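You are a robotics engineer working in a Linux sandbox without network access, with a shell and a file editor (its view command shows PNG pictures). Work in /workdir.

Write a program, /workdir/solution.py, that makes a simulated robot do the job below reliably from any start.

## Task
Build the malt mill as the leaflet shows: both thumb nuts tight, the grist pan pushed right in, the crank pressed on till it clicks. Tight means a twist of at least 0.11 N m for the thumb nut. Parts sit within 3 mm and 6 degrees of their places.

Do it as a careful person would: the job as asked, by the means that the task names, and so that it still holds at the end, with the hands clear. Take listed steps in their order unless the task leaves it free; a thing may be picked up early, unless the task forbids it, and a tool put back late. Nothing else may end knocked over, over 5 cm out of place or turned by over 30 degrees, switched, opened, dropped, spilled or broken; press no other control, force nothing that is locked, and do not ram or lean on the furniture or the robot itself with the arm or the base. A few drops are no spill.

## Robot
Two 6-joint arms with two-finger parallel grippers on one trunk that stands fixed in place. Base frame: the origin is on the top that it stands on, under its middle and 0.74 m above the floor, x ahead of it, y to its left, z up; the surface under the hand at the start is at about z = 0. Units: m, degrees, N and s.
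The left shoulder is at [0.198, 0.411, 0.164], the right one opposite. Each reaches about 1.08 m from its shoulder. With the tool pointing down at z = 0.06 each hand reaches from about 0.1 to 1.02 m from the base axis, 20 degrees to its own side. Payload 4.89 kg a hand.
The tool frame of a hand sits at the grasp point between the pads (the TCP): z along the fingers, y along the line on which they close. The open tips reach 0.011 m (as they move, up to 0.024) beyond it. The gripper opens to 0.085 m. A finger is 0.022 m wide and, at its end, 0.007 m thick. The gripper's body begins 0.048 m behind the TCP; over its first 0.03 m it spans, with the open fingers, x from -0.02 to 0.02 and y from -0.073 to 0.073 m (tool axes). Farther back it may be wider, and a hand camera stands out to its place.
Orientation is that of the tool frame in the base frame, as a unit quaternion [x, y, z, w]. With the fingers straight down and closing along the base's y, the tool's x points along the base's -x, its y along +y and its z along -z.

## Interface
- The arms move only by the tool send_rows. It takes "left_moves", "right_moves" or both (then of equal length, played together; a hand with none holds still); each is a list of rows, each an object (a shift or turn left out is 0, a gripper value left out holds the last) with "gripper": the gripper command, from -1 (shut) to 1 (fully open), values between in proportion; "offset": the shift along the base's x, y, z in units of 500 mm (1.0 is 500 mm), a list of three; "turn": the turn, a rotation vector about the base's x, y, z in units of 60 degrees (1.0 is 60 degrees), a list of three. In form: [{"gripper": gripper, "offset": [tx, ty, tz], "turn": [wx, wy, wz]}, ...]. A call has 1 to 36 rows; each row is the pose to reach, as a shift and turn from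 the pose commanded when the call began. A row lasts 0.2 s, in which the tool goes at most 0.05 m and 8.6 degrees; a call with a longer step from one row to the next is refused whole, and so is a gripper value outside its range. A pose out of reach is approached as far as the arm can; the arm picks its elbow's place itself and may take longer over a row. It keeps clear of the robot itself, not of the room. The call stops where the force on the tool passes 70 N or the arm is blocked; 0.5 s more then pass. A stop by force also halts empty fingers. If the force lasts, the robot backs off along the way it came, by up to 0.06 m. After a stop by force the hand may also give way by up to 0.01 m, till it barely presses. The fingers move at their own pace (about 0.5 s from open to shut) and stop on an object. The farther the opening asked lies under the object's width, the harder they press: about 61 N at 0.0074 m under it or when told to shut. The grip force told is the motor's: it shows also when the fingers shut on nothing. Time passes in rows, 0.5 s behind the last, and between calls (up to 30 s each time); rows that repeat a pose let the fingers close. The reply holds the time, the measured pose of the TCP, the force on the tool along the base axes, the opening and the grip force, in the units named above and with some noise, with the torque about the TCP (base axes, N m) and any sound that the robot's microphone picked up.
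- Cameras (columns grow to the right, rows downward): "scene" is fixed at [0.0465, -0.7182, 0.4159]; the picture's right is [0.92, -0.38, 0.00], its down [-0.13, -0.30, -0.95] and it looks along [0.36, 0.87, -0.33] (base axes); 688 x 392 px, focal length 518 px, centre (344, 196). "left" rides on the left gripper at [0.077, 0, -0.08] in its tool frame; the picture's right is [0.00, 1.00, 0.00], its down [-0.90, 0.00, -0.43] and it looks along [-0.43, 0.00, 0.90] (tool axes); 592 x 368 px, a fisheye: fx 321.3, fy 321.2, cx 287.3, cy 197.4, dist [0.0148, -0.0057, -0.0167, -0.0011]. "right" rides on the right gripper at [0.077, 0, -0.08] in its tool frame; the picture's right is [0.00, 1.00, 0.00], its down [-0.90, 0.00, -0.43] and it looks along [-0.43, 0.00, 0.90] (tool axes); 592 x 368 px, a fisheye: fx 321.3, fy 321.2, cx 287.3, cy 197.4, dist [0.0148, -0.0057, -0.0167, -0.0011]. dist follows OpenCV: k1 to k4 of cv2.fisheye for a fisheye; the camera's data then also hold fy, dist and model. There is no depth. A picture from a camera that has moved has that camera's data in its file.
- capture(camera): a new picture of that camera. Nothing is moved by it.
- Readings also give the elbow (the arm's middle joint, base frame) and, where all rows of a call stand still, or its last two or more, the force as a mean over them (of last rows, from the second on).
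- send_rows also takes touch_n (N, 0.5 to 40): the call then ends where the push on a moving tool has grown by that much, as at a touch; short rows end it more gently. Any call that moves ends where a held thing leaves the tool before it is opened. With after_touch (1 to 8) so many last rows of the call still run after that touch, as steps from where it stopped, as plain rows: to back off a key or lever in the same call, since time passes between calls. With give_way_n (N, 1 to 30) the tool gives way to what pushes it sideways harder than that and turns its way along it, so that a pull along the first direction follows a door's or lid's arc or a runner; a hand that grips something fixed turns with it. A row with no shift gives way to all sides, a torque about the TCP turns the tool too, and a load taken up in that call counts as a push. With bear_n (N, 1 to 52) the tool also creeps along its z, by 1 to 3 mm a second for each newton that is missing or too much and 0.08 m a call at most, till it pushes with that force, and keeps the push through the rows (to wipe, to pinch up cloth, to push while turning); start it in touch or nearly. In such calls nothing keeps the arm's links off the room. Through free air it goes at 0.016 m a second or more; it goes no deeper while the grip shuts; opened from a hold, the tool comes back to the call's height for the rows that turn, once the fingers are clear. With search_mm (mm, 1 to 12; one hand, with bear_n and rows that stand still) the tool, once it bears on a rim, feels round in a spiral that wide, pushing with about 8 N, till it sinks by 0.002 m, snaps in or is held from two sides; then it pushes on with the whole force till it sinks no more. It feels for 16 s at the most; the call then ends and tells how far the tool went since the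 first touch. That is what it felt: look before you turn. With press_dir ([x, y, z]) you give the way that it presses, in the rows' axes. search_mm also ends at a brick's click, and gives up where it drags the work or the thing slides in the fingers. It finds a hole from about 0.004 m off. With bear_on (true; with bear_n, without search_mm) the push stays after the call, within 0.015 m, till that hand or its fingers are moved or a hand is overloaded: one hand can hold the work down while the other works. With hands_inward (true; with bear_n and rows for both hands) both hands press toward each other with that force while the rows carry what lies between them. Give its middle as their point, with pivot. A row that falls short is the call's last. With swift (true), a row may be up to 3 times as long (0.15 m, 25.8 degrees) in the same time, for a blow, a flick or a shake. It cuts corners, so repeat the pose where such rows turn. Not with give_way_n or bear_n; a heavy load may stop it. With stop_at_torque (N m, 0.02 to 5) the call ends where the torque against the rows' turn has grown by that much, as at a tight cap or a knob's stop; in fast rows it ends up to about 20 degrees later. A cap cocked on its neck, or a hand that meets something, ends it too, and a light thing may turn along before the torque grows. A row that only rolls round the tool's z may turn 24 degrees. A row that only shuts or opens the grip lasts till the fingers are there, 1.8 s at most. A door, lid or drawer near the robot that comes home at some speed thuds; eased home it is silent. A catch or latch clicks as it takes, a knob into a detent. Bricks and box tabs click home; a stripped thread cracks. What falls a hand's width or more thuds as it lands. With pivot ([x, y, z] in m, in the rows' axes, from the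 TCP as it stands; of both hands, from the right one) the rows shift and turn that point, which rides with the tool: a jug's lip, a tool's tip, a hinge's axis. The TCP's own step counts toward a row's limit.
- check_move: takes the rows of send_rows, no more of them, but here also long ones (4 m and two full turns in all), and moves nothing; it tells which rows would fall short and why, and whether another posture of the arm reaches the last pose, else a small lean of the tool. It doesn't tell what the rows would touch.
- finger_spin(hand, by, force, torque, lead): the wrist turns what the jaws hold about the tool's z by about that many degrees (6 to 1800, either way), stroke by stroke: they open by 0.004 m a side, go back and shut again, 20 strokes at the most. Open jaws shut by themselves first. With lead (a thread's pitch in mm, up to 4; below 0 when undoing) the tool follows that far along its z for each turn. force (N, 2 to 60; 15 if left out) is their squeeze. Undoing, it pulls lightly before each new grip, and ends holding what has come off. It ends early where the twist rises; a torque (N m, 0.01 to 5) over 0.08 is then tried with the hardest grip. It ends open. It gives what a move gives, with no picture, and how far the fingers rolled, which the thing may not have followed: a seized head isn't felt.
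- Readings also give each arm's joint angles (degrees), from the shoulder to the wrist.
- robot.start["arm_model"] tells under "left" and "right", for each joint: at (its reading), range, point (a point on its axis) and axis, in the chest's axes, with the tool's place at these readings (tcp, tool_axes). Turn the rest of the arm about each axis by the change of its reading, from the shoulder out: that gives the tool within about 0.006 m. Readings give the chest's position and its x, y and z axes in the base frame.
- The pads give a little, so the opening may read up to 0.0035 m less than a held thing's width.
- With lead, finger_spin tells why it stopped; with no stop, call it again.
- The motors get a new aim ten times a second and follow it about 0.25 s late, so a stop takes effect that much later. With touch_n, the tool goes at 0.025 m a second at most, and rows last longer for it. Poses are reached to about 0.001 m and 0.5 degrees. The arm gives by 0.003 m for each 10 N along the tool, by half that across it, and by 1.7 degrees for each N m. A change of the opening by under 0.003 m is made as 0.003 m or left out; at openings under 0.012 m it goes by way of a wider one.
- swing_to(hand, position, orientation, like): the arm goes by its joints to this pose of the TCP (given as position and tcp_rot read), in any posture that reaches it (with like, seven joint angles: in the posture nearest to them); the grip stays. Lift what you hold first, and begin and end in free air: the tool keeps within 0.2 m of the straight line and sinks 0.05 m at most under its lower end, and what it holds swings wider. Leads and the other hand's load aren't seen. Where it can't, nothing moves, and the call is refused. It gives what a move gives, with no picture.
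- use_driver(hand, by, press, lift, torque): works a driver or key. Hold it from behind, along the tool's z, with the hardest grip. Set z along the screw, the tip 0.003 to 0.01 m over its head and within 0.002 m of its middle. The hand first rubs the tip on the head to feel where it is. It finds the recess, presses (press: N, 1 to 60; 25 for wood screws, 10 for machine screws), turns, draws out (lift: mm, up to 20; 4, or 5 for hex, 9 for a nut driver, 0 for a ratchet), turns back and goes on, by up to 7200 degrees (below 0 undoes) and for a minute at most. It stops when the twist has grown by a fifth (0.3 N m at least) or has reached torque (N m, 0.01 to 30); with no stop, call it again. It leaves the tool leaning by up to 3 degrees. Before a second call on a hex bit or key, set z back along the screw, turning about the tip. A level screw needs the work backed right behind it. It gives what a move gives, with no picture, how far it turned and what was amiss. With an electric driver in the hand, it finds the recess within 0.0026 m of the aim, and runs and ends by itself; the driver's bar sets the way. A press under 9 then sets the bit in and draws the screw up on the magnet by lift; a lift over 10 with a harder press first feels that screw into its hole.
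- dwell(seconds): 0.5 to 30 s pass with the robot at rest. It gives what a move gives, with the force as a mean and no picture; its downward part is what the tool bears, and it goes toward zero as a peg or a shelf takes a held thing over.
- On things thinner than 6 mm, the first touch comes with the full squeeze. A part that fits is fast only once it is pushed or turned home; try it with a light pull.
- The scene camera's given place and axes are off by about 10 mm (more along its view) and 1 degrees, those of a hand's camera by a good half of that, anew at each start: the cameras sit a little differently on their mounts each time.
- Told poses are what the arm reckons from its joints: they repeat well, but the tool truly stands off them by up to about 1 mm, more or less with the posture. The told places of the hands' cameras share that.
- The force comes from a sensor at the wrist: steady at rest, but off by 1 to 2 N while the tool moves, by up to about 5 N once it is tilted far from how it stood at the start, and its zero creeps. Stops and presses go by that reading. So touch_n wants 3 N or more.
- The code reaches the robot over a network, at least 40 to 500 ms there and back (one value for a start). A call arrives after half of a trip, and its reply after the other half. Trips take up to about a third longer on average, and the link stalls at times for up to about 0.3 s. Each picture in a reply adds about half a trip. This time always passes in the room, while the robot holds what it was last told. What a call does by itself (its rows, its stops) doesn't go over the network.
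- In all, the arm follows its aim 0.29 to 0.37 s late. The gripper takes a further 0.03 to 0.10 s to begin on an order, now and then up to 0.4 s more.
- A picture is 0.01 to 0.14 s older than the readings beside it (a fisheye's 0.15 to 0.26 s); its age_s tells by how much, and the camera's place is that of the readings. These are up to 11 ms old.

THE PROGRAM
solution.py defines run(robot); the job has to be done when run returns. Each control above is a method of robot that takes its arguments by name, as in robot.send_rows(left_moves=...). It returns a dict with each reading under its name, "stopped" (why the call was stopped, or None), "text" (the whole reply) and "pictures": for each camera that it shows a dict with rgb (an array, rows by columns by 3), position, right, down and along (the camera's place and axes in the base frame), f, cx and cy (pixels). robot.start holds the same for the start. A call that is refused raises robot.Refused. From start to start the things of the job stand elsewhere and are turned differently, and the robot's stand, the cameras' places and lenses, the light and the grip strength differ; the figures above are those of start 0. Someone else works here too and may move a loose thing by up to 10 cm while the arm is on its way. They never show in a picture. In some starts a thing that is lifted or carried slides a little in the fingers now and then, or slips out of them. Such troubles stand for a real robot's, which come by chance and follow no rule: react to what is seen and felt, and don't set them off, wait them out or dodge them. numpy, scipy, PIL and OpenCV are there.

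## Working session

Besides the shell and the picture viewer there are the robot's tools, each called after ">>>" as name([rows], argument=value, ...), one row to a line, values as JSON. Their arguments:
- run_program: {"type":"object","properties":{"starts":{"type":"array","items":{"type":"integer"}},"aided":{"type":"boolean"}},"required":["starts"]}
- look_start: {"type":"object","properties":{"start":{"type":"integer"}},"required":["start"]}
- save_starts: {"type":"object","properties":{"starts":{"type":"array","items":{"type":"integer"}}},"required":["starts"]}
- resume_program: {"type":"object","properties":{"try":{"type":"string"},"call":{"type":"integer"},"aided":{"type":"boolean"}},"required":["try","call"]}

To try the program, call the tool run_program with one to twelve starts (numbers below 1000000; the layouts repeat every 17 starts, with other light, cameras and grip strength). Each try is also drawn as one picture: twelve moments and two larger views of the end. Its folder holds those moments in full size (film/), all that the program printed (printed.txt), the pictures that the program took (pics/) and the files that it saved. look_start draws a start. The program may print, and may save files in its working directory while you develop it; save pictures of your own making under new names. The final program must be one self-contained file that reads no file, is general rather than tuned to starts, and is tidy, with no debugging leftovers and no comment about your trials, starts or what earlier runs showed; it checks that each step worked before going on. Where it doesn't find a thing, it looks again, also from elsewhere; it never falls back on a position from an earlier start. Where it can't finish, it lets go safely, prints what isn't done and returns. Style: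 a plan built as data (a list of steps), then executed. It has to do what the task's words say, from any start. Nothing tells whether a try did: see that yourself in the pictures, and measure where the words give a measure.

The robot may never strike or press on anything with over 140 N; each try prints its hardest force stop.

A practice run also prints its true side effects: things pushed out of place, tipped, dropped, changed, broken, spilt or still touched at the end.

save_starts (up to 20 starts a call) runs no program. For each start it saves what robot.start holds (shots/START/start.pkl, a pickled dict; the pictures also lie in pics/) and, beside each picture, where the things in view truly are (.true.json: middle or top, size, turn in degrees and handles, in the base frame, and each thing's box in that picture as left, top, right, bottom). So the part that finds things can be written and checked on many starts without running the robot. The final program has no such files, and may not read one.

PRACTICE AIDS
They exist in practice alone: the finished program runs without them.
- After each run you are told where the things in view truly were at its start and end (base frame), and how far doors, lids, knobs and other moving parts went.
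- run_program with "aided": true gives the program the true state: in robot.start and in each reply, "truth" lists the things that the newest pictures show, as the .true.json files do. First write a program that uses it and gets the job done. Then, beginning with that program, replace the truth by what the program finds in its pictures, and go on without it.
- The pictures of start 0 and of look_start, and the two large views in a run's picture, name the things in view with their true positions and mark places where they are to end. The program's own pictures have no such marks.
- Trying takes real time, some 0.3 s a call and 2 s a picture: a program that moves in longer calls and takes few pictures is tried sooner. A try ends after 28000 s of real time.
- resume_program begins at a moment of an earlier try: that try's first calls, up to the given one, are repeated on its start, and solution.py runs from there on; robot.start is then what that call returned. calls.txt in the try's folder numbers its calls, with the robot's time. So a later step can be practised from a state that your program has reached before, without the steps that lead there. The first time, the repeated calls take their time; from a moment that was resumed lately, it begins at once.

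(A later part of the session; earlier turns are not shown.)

```bash
cd /workdir && ls && wc -l src/*
```

```text
__pycache__
build.sh
cal1.py
cal2.py
dev.sh
dev_log.py
dev_run.py
e_.py
ex1.py
ex10.py
ex2.py
ex3.py
ex4.py
ex5.py
ex6.py
ex7.py
ex8.py
ex9.py
exlib.py
f1.pkl
f1.py
f2.pkl
f2.py
f3.pkl
f3.py
f4.py
fitshape.py
layouts
layouts.py
lib0.py
mock.py
mounts006.pkl
nt.sh
off.py
old
pics
plan_study.py
review.py
runs
selfmodel.py
shapes_par.py
shots
slides.py
slides2.py
sm2.py
sm3.py
sm4.py
sm5.py
sm6.py
sm7.py
sm8.py
solution.py
src
src_v5
src_v6
start0
stock.py
sub.py
t1.py
t2.py
t3.py
t4.py
tools.py
tr.sh
v
   131 src/a1_head.py
    43 src/a2_plan.py
   161 src/b_shape.py
   103 src/c_parts.py
   336 src/d_vision.py
   119 src/e_arm.py
    83 src/f_grasps.py
   355 src/g_rig.py
   184 src/h_finding.py
   243 src/i_looking.py
   298 src/j_planning.py
   380 src/k_job.py
  2436 total
```

```bash
cd /workdir && cat src/a1_head.py src/a2_plan.py src/f_grasps.py && cat dev.sh build.sh
```

```text
"""Builds the malt mill as its leaflet shows.

The parts are found by fitting edge models to the pictures of the hand cameras, which calibrate
themselves on the mill frame. Every part is looked at before it is taken, measured in the fingers,
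put in by feel and looked at again in its place. Lengths are in metres, those of the part models
in millimetres, angles in degrees; a pose is a 4 x 4 matrix in the base frame.
"""
import itertools
from contextlib import suppress
from dataclasses import dataclass, field, replace
from functools import cache, cached_property, partial

import cv2
import numpy as np
from scipy.sparse.csgraph import dijkstra
from scipy.spatial import ConvexHull
from scipy.spatial.distance import cdist
from scipy.spatial.transform import Rotation

MM = 1e-3
HANDS = ("left", "right")
X, Y, Z = np.eye(3)


class Setback(Exception):
    """Something didn't go as planned; the step looks again and tries anew."""


class NoWay(Setback):
    """No free way was found for an arm; it hasn't moved."""


class Stuck(Setback):
    """An arm didn't get through and has gone a few steps back."""


class Slip(Setback):
    """A part has left the fingers."""


class Doubt(Setback):
    """A part doesn't seem to lie as it did."""

    def __init__(self, part):
        super().__init__(f"the {part.kind} seems to have been moved")
        self.part = part


class Lost(Setback):
    """A thing of some kind isn't at the place where it should be."""

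    def __init__(self, message, kind, place):
        super().__init__(message)
        self.kind, self.place = kind, place


# ---------------------------------------------------------------- poses

def unit(v):
    v = np.asarray(v, float)
    return v / (np.linalg.norm(v, axis=-1, keepdims=True) + 1e-12)


def shift(*xyz):
    pose = np.eye(4)
    pose[:3, 3] = xyz[0] if len(xyz) == 1 else xyz
    return pose


def turn(axis, degrees):
    pose = np.eye(4)
    pose[:3, :3] = Rotation.from_rotvec(np.radians(degrees) * np.asarray(axis, float)).as_matrix()
    return pose


def inv(pose):
    back = np.eye(4)
    back[:3, :3] = pose[:3, :3].T
    back[:3, 3] = -pose[:3, 3] @ pose[:3, :3]
    return back


def apply(pose, points):
    return np.asarray(points, float) @ pose[:3, :3].T + pose[:3, 3]


def nudge(pose, twist):
    """The pose shifted by twist[:3] and turned about its own origin by twist[3:6] (radians)."""
    moved = pose.copy()
    moved[:3, :3] = Rotation.from_rotvec(twist[3:6]).as_matrix() @ pose[:3, :3]
    moved[:3, 3] += twist[:3]
    return moved


def between(a, b):
    """The twist that nudges pose a into pose b."""
    return np.r_[b[:3, 3] - a[:3, 3], Rotation.from_matrix(b[:3, :3] @ a[:3, :3].T).as_rotvec()]


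def apart(a, b):
    twist = between(a, b)
    return np.linalg.norm(twist[:3]), np.degrees(np.linalg.norm(twist[3:]))


def straight(a, b, step=0.008, degrees=4.0):
    """Poses on the straight way from a to b, without a."""
    distance, angle = apart(a, b)
    count = int(max(distance / step, angle / degrees)) + 1
    twist = between(a, b)
    return np.array([nudge(a, twist * (k + 1) / count) for k in range(count)])


def by_way_of(stops, step=0.008, degrees=4.0):
    """Poses on the straight ways from stop to stop, without the first stop."""
    return np.vstack([straight(a, b, step, degrees) for a, b in zip(stops, stops[1:])])


def tilt(poses):
    """How far tool poses lean from pointing straight down."""
    return np.degrees(np.arccos(np.clip(-poses[..., 2, 2], -1, 1)))


def heading(v):
    return np.degrees(np.arctan2(v[1], v[0]))


def wrap(degrees):
    return (degrees + 180) % 360 - 180


DOWN = turn(Y, 180)


# ---------------------------------------------------------------- the plan

@dataclass(frozen=True, eq=False)
class Step:
    """One step of the leaflet, in the mill frame's axes (x to the crank's side, y to the back) and in millimetres.

    The part comes down by the lift to its entry, which is counted from its seat, and the action, a method of
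    the job, puts it home. It may go in with any of the turns; a part with a drop is let go that much too high.
    A step that isn't final leaves the part loose for the next one."""
    name: str
    kind: str
    seat: tuple
    entry: tuple
    action: str
    turns: tuple = ()
    lift: float = 30
    drop: float = 0
    final: bool = True

    @property
    def fast(self):
        return self.action in ("screw", "press")


PLAN = [
    Step("rear left bearing", "bearing", (-57.4, 15.1, 79), (0, 0, 14), "insert"),
    Step("rear right bearing", "bearing", (57.4, 15.1, 79), (0, 0, 14), "insert"),
    Step("front left bearing", "bearing", (-57.4, -15.1, 79), (0, 0, 14), "insert"),
    Step("front right bearing", "bearing", (57.4, -15.1, 79), (0, 0, 14), "insert"),
    Step("idle roller", "idle roller", (0, 15.1, 94.5), (0, 0, 28), "insert"),
    Step("drive roller", "drive roller", (0, -15.1, 94.5), (0, 0, 30), "insert", (turn(X, 31),), drop=8),
    Step("left keeper bar", "keeper bar", (-57.4, 0, 101.2), (0, 0, 21), "insert"),
    Step("right keeper bar", "keeper bar", (57.4, 0, 101.2), (0, 0, 21), "insert"),
    Step("left thumb nut", "thumb nut", (-57.4, 0, 121.4), (0, 0, 11), "screw"),
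    Step("right thumb nut", "thumb nut", (57.4, 0, 121.4), (0, 0, 11), "screw"),
    Step("crank", "crank", (78.5, -15.1, 94.5), (19, 0, 0), "press",
         tuple(turn(X, angle) for angle in (70, 90, 110, -70, -90, -110))),
    Step("hopper", "hopper", (0, 0, 82.3), (0, 0, 30), "insert"),
    Step("grist pan into the frame's mouth", "pan", (0, -57, 17.5), (0, -53, 3), "slide", final=False),
    Step("grist pan right in", "pan", (0, 1.6, 17.5), (0, -58, 3), "slide", lift=0),
]


# ---------------------------------------------------------------- ways to hold the parts

APPROACH = 0.05


def opening(width):
    return min(OPEN, width + 0.016)


def letting_go(width):
    return max(0.013, width + 0.0045)


@dataclass(frozen=True, eq=False)
class Grasp:
    """The tool's pose in a part's frame, the width held there, how second-rate the hold is, and whether the
    part can be mounted with it or only carried."""
    tool: np.ndarray
    width: float
    cost: float
    mounts: bool


@dataclass(frozen=True)
class Handle:
    """Two opposite faces of a part, in millimetres. The fingers may come at them from any of the angles,
    counted about the closing axis from the usual approach, and go past the centre by any of the depths."""
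    centre: tuple
    closing: np.ndarray
    width: float
    depths: tuple
    angles: tuple = tuple(range(-180, 180, 15))
    approach: np.ndarray = field(default_factory=lambda: -Z)
    cost: float = 0.0
    mounts: bool = True

    def grasps(self, scale):
        width = self.width * scale * MM
        for angle, (rank, depth), side in itertools.product(self.angles, enumerate(self.depths), (1, -1)):
            z = apply(turn(self.closing, angle), self.approach)
            tool = shift(np.array(self.centre) * scale * MM + z * (depth * MM - tip_reach(width)))
            tool[:3, :3] = np.c_[np.cross(side * self.closing, z), side * self.closing, z]
            yield Grasp(tool, width, self.cost + 0.5 * rank, self.mounts)


LEANS = (0, -20, 20, -40, 40)
HANDLES = {
    "frame": [Handle((0, 36.4, 80), Y, 12.5, (8,), (0,))],
    "bearing": [Handle((0, 0, 21), X, 15.4, (7, 2, -2)), Handle((0, 0, 16), Y, 19.4, (6, 1, -2), cost=1)],
    "idle roller": [Handle((0, 0, 0), Y, 29.2, (4.5,), LEANS)],
    "drive roller": [Handle((1.5, 0, 0), Y, 29.2, (3.5,), LEANS)],
    "keeper bar": [Handle((0, 0, 15), X, 15.6, (1.5, -2, -5)), Handle((0, 0, 15), Y, 54, (3, -2), cost=1)],
    "thumb nut": [Handle((0, 0, 10.4), Y, 20.8, (5, 1), (0,)),
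                  Handle((0, 0, 10.4), Y, 20.8, (5, 1, -2), tuple(range(15, 360, 15)), mounts=False),
                  Handle((0, 0, 10.4), Y, 20.8, (-2,), (0,), cost=1, mounts=False)],
    "crank": [Handle((17.2, 0, -26), X, 5.1, (7, 4), (-70, -90, -110, 70, 90, 110)),
              *(Handle(centre, Z, 21, (6, 2), LEANS, side * Y, 1, False)
                for centre in ((7, 0, 0), (38, 0, -66.1), (60, 0, -66.1)) for side in (1, -1))],
    "hopper": [Handle((43.4, 0, 90), X, 2.8, (10,), LEANS),
               Handle((0, 55.4, 92.5), unit([0, 69.9, -52.5]), 2.9, (10,), LEANS, -unit([0, 52.5, 69.9]), 3)],
    "pan": [Handle((0, -66, 24), X, 15, (3, 0), (*range(-60, 181, 15), 7.5, 22.5, 37.5)),
            *(Handle((side * 23, -52, 32), Y, 2.4, (9,), LEANS, cost=1) for side in (1, -1)),
            *(Handle((side * 42.2, 0, 32), X, 2.2, (9,), LEANS, cost=1) for side in (1, -1))]}

HALF_TURN = [np.eye(4), turn(Z, 180)]
ROLLS = [turn(X, angle) for angle in (0, -14, 14, -28, 28)]
SYMMETRIES = {"frame": HALF_TURN, "bearing": HALF_TURN, "keeper bar": HALF_TURN, "hopper": HALF_TURN,
              "drive roller": ROLLS, "idle roller": [a @ b for a in HALF_TURN for b in ROLLS],
              "crank": [np.eye(4)], "pan": [np.eye(4)], "thumb nut": [turn(Z, angle) for angle in range(0, 360, 30)]}


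@cache
def grasps_of(kind, scale):
    """All grasps of a part in which the open hand stays clear of the part itself."""
    part = Body(SHAPES[kind], np.eye(4), scale)

    def fits(grasp):
        spheres = hand_spheres(opening(grasp.width))
        return part.clearance(apply(grasp.tool, spheres[:, :3]), spheres[:, 3]).min() > MM

    return [grasp for handle in HANDLES[kind] for grasp in handle.grasps(scale) if fits(grasp)]
#!/bin/bash
# dev.sh ['python lines, e.g. RESUME=("012_start4",5);UNTIL="crank"']
cd /workdir; echo "$1" > /tmp/dev_opts.py; ./build.sh dev_log.py dev_run.py /tmp/dev_opts.py
#!/bin/bash
# usage: build.sh [extra dev files...]   |   build.sh --final
cd /workdir
if [ "$1" = "--final" ]; then cat src/*.py | grep -v '^\s*note(' > solution.py; else cat src/*.py "$@" > solution.py; fi
python3 -m py_compile solution.py
```

```bash
cd /workdir && cat src/k_job.py
```

```text
# ---------------------------------------------------------------- the job

TRIES = 16
SEATED = 2.5 * MM
NUT_TORQUE, NUT_PITCH = 0.16, 1.0


class Job:
    def __init__(self, robot):
        self.bench = Bench()
        self.rig = Rig(robot, self.bench)
        self.lookout, self.planner = Lookout(self.rig), Planner(self.rig, self.bench)
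        self.likeness = None  # the held part in the tool frame, as it best fitted the first view of it there

    def persist(self, name, attempt):
        """Repeats an attempt till it says that it is done; tells whether it came to that."""
        self.planner.failed, self.lookout.doubted, setback = [], set(), None
        for _ in range(TRIES):
            try:
                note("==", name, checkpoint(self, name, setback))
                if setback:
                    self.recover(setback)
                    setback = None
                if attempt():
                    return True
            except Setback as trouble:
                print(f"{name}: {trouble}")
                note("SETBACK", trouble)
                setback = trouble
        return False

    def recover(self, setback):
        """Gets the hands clear and empty, and finds again what was lost."""
        for hand in HANDS:
            if self.rig.held[hand]:
                self.put_down_anywhere(hand)
            self.get_clear(hand)
        if isinstance(setback, Doubt) and setback.part is self.bench.frame:
            self.lookout.find_frame()
        elif isinstance(setback, Doubt):
            self.lookout.inspect(setback.part)
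        elif isinstance(setback, Lost):
            self.lookout.look_for(setback.kind, setback.place)

    def get_clear(self, hand):
        """Draws a hand that stands close to something straight back or up, whichever leaves more room."""
        rig, here = self.rig, self.rig.tool(hand)
        if rig.clearance(hand, rig.joints(hand))[0] < 0.01:
            ways = [straight(here, pose) for pose in (here @ RETREAT, shift(0, 0, LIFT) @ here)]
            rig.line(hand, max(ways, key=lambda way: rig.clearance(hand, rig.arms[hand].solve(way)).sum())[-1], touch_n=10)

    def stand_clear(self):
        self.recover(None)
        for hand in HANDS:
            self.rig.park(hand)
        return all(map(self.rig.parked, HANDS))

    # -------- what an attempt does

    def survey(self):
        self.lookout.survey()
        return True

    def place_frame(self):
        frame, transfer = self.bench.frame, self.planner.frame_move()
        if transfer and transfer.part is not frame:
            self.lookout.inspect(transfer.part)
            transfer = self.planner.frame_move()
        if transfer:
            self.move(transfer)
        return transfer is None

    def advance(self, step):
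        """Makes the next transfer that a step needs; tells whether the step is done."""
        bench, planner = self.bench, self.planner
        parts = [part for part in bench.loose if part.kind == step.kind]
        if not parts:
            raise Lost(f"no {step.kind} is in sight", step.kind, bench.frame.middle)
        if len(parts) > 1:
            parts.sort(key=lambda part: -1 if bench.on_frame(part) else getattr(planner.direct(step, part), "cost", np.inf))
        self.lookout.inspect(parts[0])
        transfer = planner.choose(step, parts[0])
        if transfer.part is not parts[0]:
            self.lookout.inspect(transfer.part)
            transfer = planner.choose(step, parts[0])
        self.move(transfer)
        return transfer.step is not None

    def move(self, transfer):
        step, hand = transfer.step, transfer.hand
        note("transfer", transfer.part.kind, hand, step and step.name, transfer.cost, "tilt", tilt(transfer.source @ transfer.grasp.tool), tilt(transfer.target @ transfer.grasp.tool))
        try:
            if transfer.part is self.bench.frame:
                self.slide_frame(transfer)
            elif step:
                self.take(transfer, step.lift * MM)
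                self.mount(transfer)
            else:
                self.take(transfer, LIFT)
                self.put_down(hand, transfer.target)
        except Slip as slip:
            self.rig.held[hand] = None
            raise Lost(str(slip), transfer.part.kind, self.rig.tool(hand)[:3, 3])
        except Setback:
            self.planner.failed.append((hand, (transfer.target if self.rig.held[hand] else transfer.source) @ transfer.grasp.tool))
            raise

    # -------- taking and putting down

    def come_down(self, hand, pose, gap=None):
        """Brings the hand to a low pose, after a look from above whether all around is as it was."""
        rig = self.rig
        rig.make_way(hand, [pose])
        rise = rig.rise(pose, load=rig.held[hand])
        if rise < 0.01:
            return rig.reach(hand, pose, gap)
        above = [shift(aside + rise * Z) @ pose for aside in (0 * X, *0.03 * COMPASS)]
        room = np.minimum(0.015, rig.clearance(hand, rig.arms[hand].solve(above), gap, rig.held[hand]))
        with suppress(NoWay):
            rig.reach(hand, above[room.argmax()], gap)
            self.lookout.review([rig.capture(hand)])
        return rig.reach(hand, pose, gap, touch_n=9)

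    def grasp(self, transfer):
        """Closes the hand on a part after a last look at it, and gives the part as it sits in the tool's frame."""
        rig, hand, part, grasp = self.rig, transfer.hand, transfer.part, transfer.grasp
        others, seen = self.bench.things(part), part.at(transfer.source)
        goal = seen.pose @ grasp.tool
        rig.make_way(hand, [goal, goal @ BACK_OFF, transfer.target @ grasp.tool])
        self.come_down(hand, goal @ BACK_OFF, opening(grasp.width))
        view = rig.capture(hand)
        self.lookout.review([view])
        seen = fit(seen, [view], flat_play(seen, 3, 0 if part.kind == "thumb nut" and seen.pose[2, 2] > 0.9 else 3), others)
        note("seen", show(inv(transfer.source) @ seen.pose), support(seen, [view], others), fill(seen, [view]))
        if support(seen, [view], others) < 0.7 * least_support(part.kind):
            raise Setback(f"the {part.kind} doesn't lie as it did")
        goal = seen.pose @ grasp.tool
        rig.follow(hand, [*straight(rig.tool(hand), goal @ RETREAT), *straight(goal @ RETREAT, goal, 0.005)], touch_n=7)
        rig.grip(hand, 0)
        if abs(rig.gap(hand) - grasp.width) > min(3.5 * MM, 0.7 * grasp.width):
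            rig.grip(hand, opening(grasp.width))
            rig.line(hand, rig.tool(hand) @ BACK_OFF)
            raise Setback(f"the fingers didn't close on the {part.kind} as they should")
        view = rig.capture(hand)
        seen = refine(seen, [view], flat_play(seen, 1, 2), others)
        note("held", show(grasp.tool @ inv(view.tool) @ seen.pose), support(seen, [view], others), "gap", rig.gap(hand) * 1e3, grasp.width * 1e3)
        likeness = fit_in_fingers(seen, view) if support(seen, [view], others) > 0.5 * least_support(part.kind) else seen
        self.likeness = seen.at(inv(view.tool) @ likeness.pose)
        return seen.at(inv(view.tool) @ seen.pose)

    def take(self, transfer, lift):
        rig, hand = self.rig, transfer.hand
        rig.held[hand] = self.grasp(transfer)
        self.bench.loose.remove(transfer.part)
        try:
            if lift:
                rig.follow(hand, self.planner.way_up(hand, lift), touch_n=25)
        except Stuck:
            self.leave(hand, opening(transfer.grasp.width))
            raise

    def let_go(self, hand, gap=None):
        rig = self.rig
        rig.held[hand] = None
        rig.grip(hand, gap or letting_go(rig.gap(hand)))
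        rig.line(hand, rig.tool(hand) @ RETREAT, step=0.008)

    def leave(self, hand, gap=None):
        """Lets a part go where it is, to be taken again later."""
        held = self.rig.held[hand]
        self.bench.loose.append(held.at(self.rig.tool(hand) @ held.pose))
        self.let_go(hand, gap)

    def put_down(self, hand, target):
        rig, held = self.rig, self.rig.held[hand]
        self.come_down(hand, shift(0, 0, LIFT) @ target @ inv(held.pose))
        self.watch_load(hand, rig.capture(hand))
        goal, idle = target @ inv(held.pose), rig.force(hand)
        rig.line(hand, shift(0, 0, 0.012) @ goal, touch_n=9)
        rig.feel(hand, shift(0, 0, -0.003) @ goal, 3)
        rig.ease(hand, idle)
        held.pose = inv(rig.tool(hand)) @ target
        self.leave(hand, opening(rig.gap(hand)))

    def put_down_anywhere(self, hand):
        rig, held = self.rig, self.rig.held[hand]
        target = self.planner.resting_place(hand, held)
        try:
            self.put_down(hand, target)
        except Slip:
            rig.held[hand] = None
        except Setback:
            self.planner.failed.append((hand, target @ inv(held.pose)))
            raise

    def slide_frame(self, transfer):
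        """Drags the frame over the table; the hand bears only a part of its weight."""
        rig, hand, frame = self.rig, transfer.hand, self.bench.frame
        held = self.grasp(transfer)
        try:
            rig.send(hand, [shift(0, 0, SKIM) @ rig.tool(hand)])
            goal = transfer.target @ inv(held.pose)
            goal[2, 3] = rig.tool(hand)[2, 3]
            rig.line(hand, goal, step=0.005, touch_n=40)
        finally:
            frame.pose = self.lookout.on_table(rig.tool(hand) @ held.pose @ inv(transfer.source) @ frame.pose)
            rig.grip(hand, opening(transfer.grasp.width))
            rig.line(hand, rig.tool(hand) @ BACK_OFF)
            self.lookout.find_frame()

    def watch_load(self, hand, view):
        """Follows a part that has slid in the fingers."""
        held, before = self.rig.held[hand], self.likeness.at(view.tool @ self.likeness.pose)
        still, slid = refine(before, [view], play(view.tool, (0.2, 0.2, 0.2), (0.3, 0.3, 0.3))), fit_in_fingers(before, view)
        change = inv(view.tool) @ slid.pose @ inv(self.likeness.pose)
        note("load", show(change), support(still, [view]), support(slid, [view]), "SLID" * int(support(slid, [view]) > 1.55 * support(still, [view])))
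        if support(slid, [view]) > 1.55 * support(still, [view]):
            held.pose, self.likeness.pose = change @ held.pose, change @ self.likeness.pose

    # -------- mounting

    def mount(self, transfer):
        """Brings the held part to its entry, lets the step's action put it home, and checks that it is there."""
        rig, bench, step, hand = self.rig, self.bench, transfer.step, transfer.hand
        seated = at_seat(step, bench.frame.scale)
        turned = seated.pose.copy()
        turned[:3, :3] = bench.frame.pose[:3, :3].T @ transfer.target[:3, :3]

        def home():
            """The tool's pose with the part in its seat, after a new look at the part and the frame."""
            view = rig.capture(hand)
            self.watch_load(hand, view)
            self.lookout.track_frame([view], rig.loads())
            return bench.frame.pose @ turned @ inv(rig.held[hand].pose)

        entry = shift(self.planner.entry(step))
        if step.lift:
            self.come_down(hand, shift(0, 0, step.lift * MM) @ entry @ bench.frame.pose @ turned @ inv(rig.held[hand].pose))
            rig.line(hand, shift(0, 0, 0.006) @ entry @ home(), step=0.008, touch_n=9)
        getattr(self, step.action)(step, hand, home)
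        self.check(step, hand, seated)

    def short_of(self, hand, goal, direction):
        note("off", (self.bench.frame.pose[:3, :3].T @ (self.rig.tool(hand) - goal)[:3, 3] * 1e3).round(2))
        return (goal - self.rig.tool(hand))[:3, 3] @ direction

    def lead_in(self, step, hand, home, enough, push=10):
        """Feels the part in from its entry till it is short of its seat by no more than enough; gives the goal
        and the idle force. Where it stands on a rim, the hand searches for the hole, or backs off and looks again."""
        rig = self.rig
        for _ in range(3):
            goal, entry = home(), self.planner.entry(step)
            rig.line(hand, shift(entry) @ goal, touch_n=9)
            idle, inward = rig.force(hand), -unit(entry)
            rig.feel(hand, shift(0.004 * inward) @ goal, 5)
            if self.short_of(hand, goal, inward) > enough:
                rig.press(hand, inward, push, search_mm=3)
            if self.short_of(hand, goal, inward) <= enough:
                return goal, idle
            rig.ease(hand, idle)
            rig.line(hand, shift(entry - 0.006 * inward) @ goal, step=0.005)
        raise Setback("it doesn't go in")

    def insert(self, step, hand, home):
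        _, idle = self.lead_in(step, hand, home, SEATED + step.drop * MM)
        self.rig.ease(hand, idle)
        self.let_go(hand)

    def start_thread(self, step, hand, home):
        """Gives the nut a quarter turn under a light push, till it withstands a light pull; then lets it go.
        Gives the tool's pose with the nut in its seat."""
        rig = self.rig
        for attempt in range(4):
            goal, idle = self.lead_in(step, hand, home, 9 * MM, 6)
            if attempt:
                rig.press(hand, -Z, 6, search_mm=2)
                rig.ease(hand, idle)
            quarter = [rig.tool(hand) @ turn(Z, angle) for angle in (0, 0, *range(0, 91, 15))]
            rig.send(hand, quarter, bear_n=5, press_dir=list(-Z))
            started = rig.tool(hand)
            rig.send(hand, [shift(0, 0, 0.004) @ started])
            if rig.tool(hand)[2, 3] < started[2, 3] + 0.8 * MM:
                rig.grip(hand, rig.gap(hand) + 0.009)
                for _ in range(2):
                    rig.line(hand, started @ turn(Z, -90))
                return goal
            rig.line(hand, shift(0, 0, 0.01) @ started)
            rig.line(hand, shift(0, 0, 0.01) @ started @ turn(Z, -90))
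        raise Setback("the nut doesn't take the thread")

    def screw(self, step, hand, home):
        rig, goal = self.rig, self.start_thread(step, hand, home)
        nut, rig.held[hand] = rig.held[hand], None
        for _ in range(12):
            reply = rig.call("finger_spin", hand=hand, by=360, force=15, torque=NUT_TORQUE, lead=NUT_PITCH)
            if reply["stopped"]:
                break
        note("nut", self.short_of(hand, goal, -Z) * 1e3, reply["stopped"])
        rig.line(hand, rig.tool(hand) @ RETREAT, step=0.008)
        if "torque" not in str(reply["stopped"]):
            self.bench.loose.append(nut.at(shift(0, 0, 0.005) @ goal @ nut.pose))
            raise Setback(f"the nut didn't come tight: {reply['stopped'] or 'it keeps turning'}")

    def press(self, step, hand, home):
        """Presses the crank on till it clicks, while the other hand backs the frame."""
        rig, helper = self.rig, other(hand)
        inward, goal = -unit(self.planner.entry(step)), home()
        cost, backstop = self.planner.backstop(hand, goal)
        if not np.isfinite(cost):
            raise Setback("the other hand can't back the frame")
        rig.reach(helper, backstop, 0.0)
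        try:
            rig.feel(helper, shift(-0.026 * inward) @ backstop, 4)
            rig.heard = ""
            goal, idle = self.lead_in(step, hand, home, 8 * MM, 8)
            for force in (8, 14, 20, 27, 35, 43, 52):
                if "snap" not in rig.heard and "click" not in rig.heard:
                    rig.press(hand, inward, force)
            note("pressed", force, self.short_of(hand, goal, inward) * 1e3, rig.heard)
            rig.ease(hand, idle)
            if "snap" not in rig.heard and "click" not in rig.heard:
                rig.line(hand, shift(self.planner.entry(step) - 0.006 * inward) @ goal, step=0.005)
                raise Setback("the crank didn't click")
        finally:
            rig.line(helper, backstop)
        self.let_go(hand, 0.02)
        rig.call("dwell", seconds=4)

    def slide(self, step, hand, home):
        """Slides the pan in just above the frame's base, as far as it goes, and sets it down."""
        rig, goal, entry = self.rig, home(), self.planner.entry(step)
        inward, raised = self.bench.frame.pose[:3, 1], shift(0, 0, entry[2])
        rig.line(hand, shift(entry) @ goal)
        idle = rig.force(hand)
        for force in (4, 8):
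            rig.feel(hand, shift(0.005 * step.final * inward) @ raised @ goal, force)
            if self.short_of(hand, goal, inward) < SEATED:
                break
        else:
            rig.line(hand, shift(entry) @ goal, step=0.008)
            if not step.lift:
                self.leave(hand)
            raise Setback("the pan doesn't go in")
        rig.ease(hand, idle)
        rig.feel(hand, shift(0, 0, -2 * entry[2]) @ rig.tool(hand), 3)
        rig.ease(hand, idle)
        self.let_go(hand)

    def check(self, step, hand, seated):
        """Looks whether the part sits in its place, from more sides if that is in doubt. One that doesn't is left
        to be taken again, unless it was felt to come fast."""
        bench, lookout = self.bench, self.lookout
        views = [self.rig.capture(hand)]
        for more in ((), (0.2, 0.2)):
            views += lookout.look_round(bench.placed(seated).middle, more, 35, subjects=bench.assembly())
            lookout.track_frame(views, [bench.placed(seated)])
            seen, share = lookout.seated(bench.placed(seated), views)
            astray = np.linalg.norm(seen.middle - bench.placed(seated).middle) > SEATED
            if share > least_support(step.kind) and not astray:
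                break
        note("checked", "ASTRAY" * int(astray), "WEAK" * int(share < least_support(step.kind)))
        if share < 0.6 * least_support(step.kind) and not step.fast:
            raise Lost(f"the {step.kind} isn't in its place", step.kind, seen.middle)
        if step.fast or step.final and not astray:
            bench.mounted[step.name] = seated
        else:
            bench.loose.append(seen)
            if step.final:
                raise Setback(f"the {step.kind} sits off its place")


def run(robot):
    job = Job(robot)
    tasks = [("finding the parts", job.survey), ("making room round the frame", job.place_frame)]
    tasks += [(step.name, partial(job.advance, step)) for step in PLAN]
    undone = list(itertools.dropwhile(lambda task: job.persist(*task), tasks))
    job.persist("standing clear", job.stand_clear)
    print("Not done: " + ", ".join(name for name, _ in undone) if undone else "The malt mill is built.")
```

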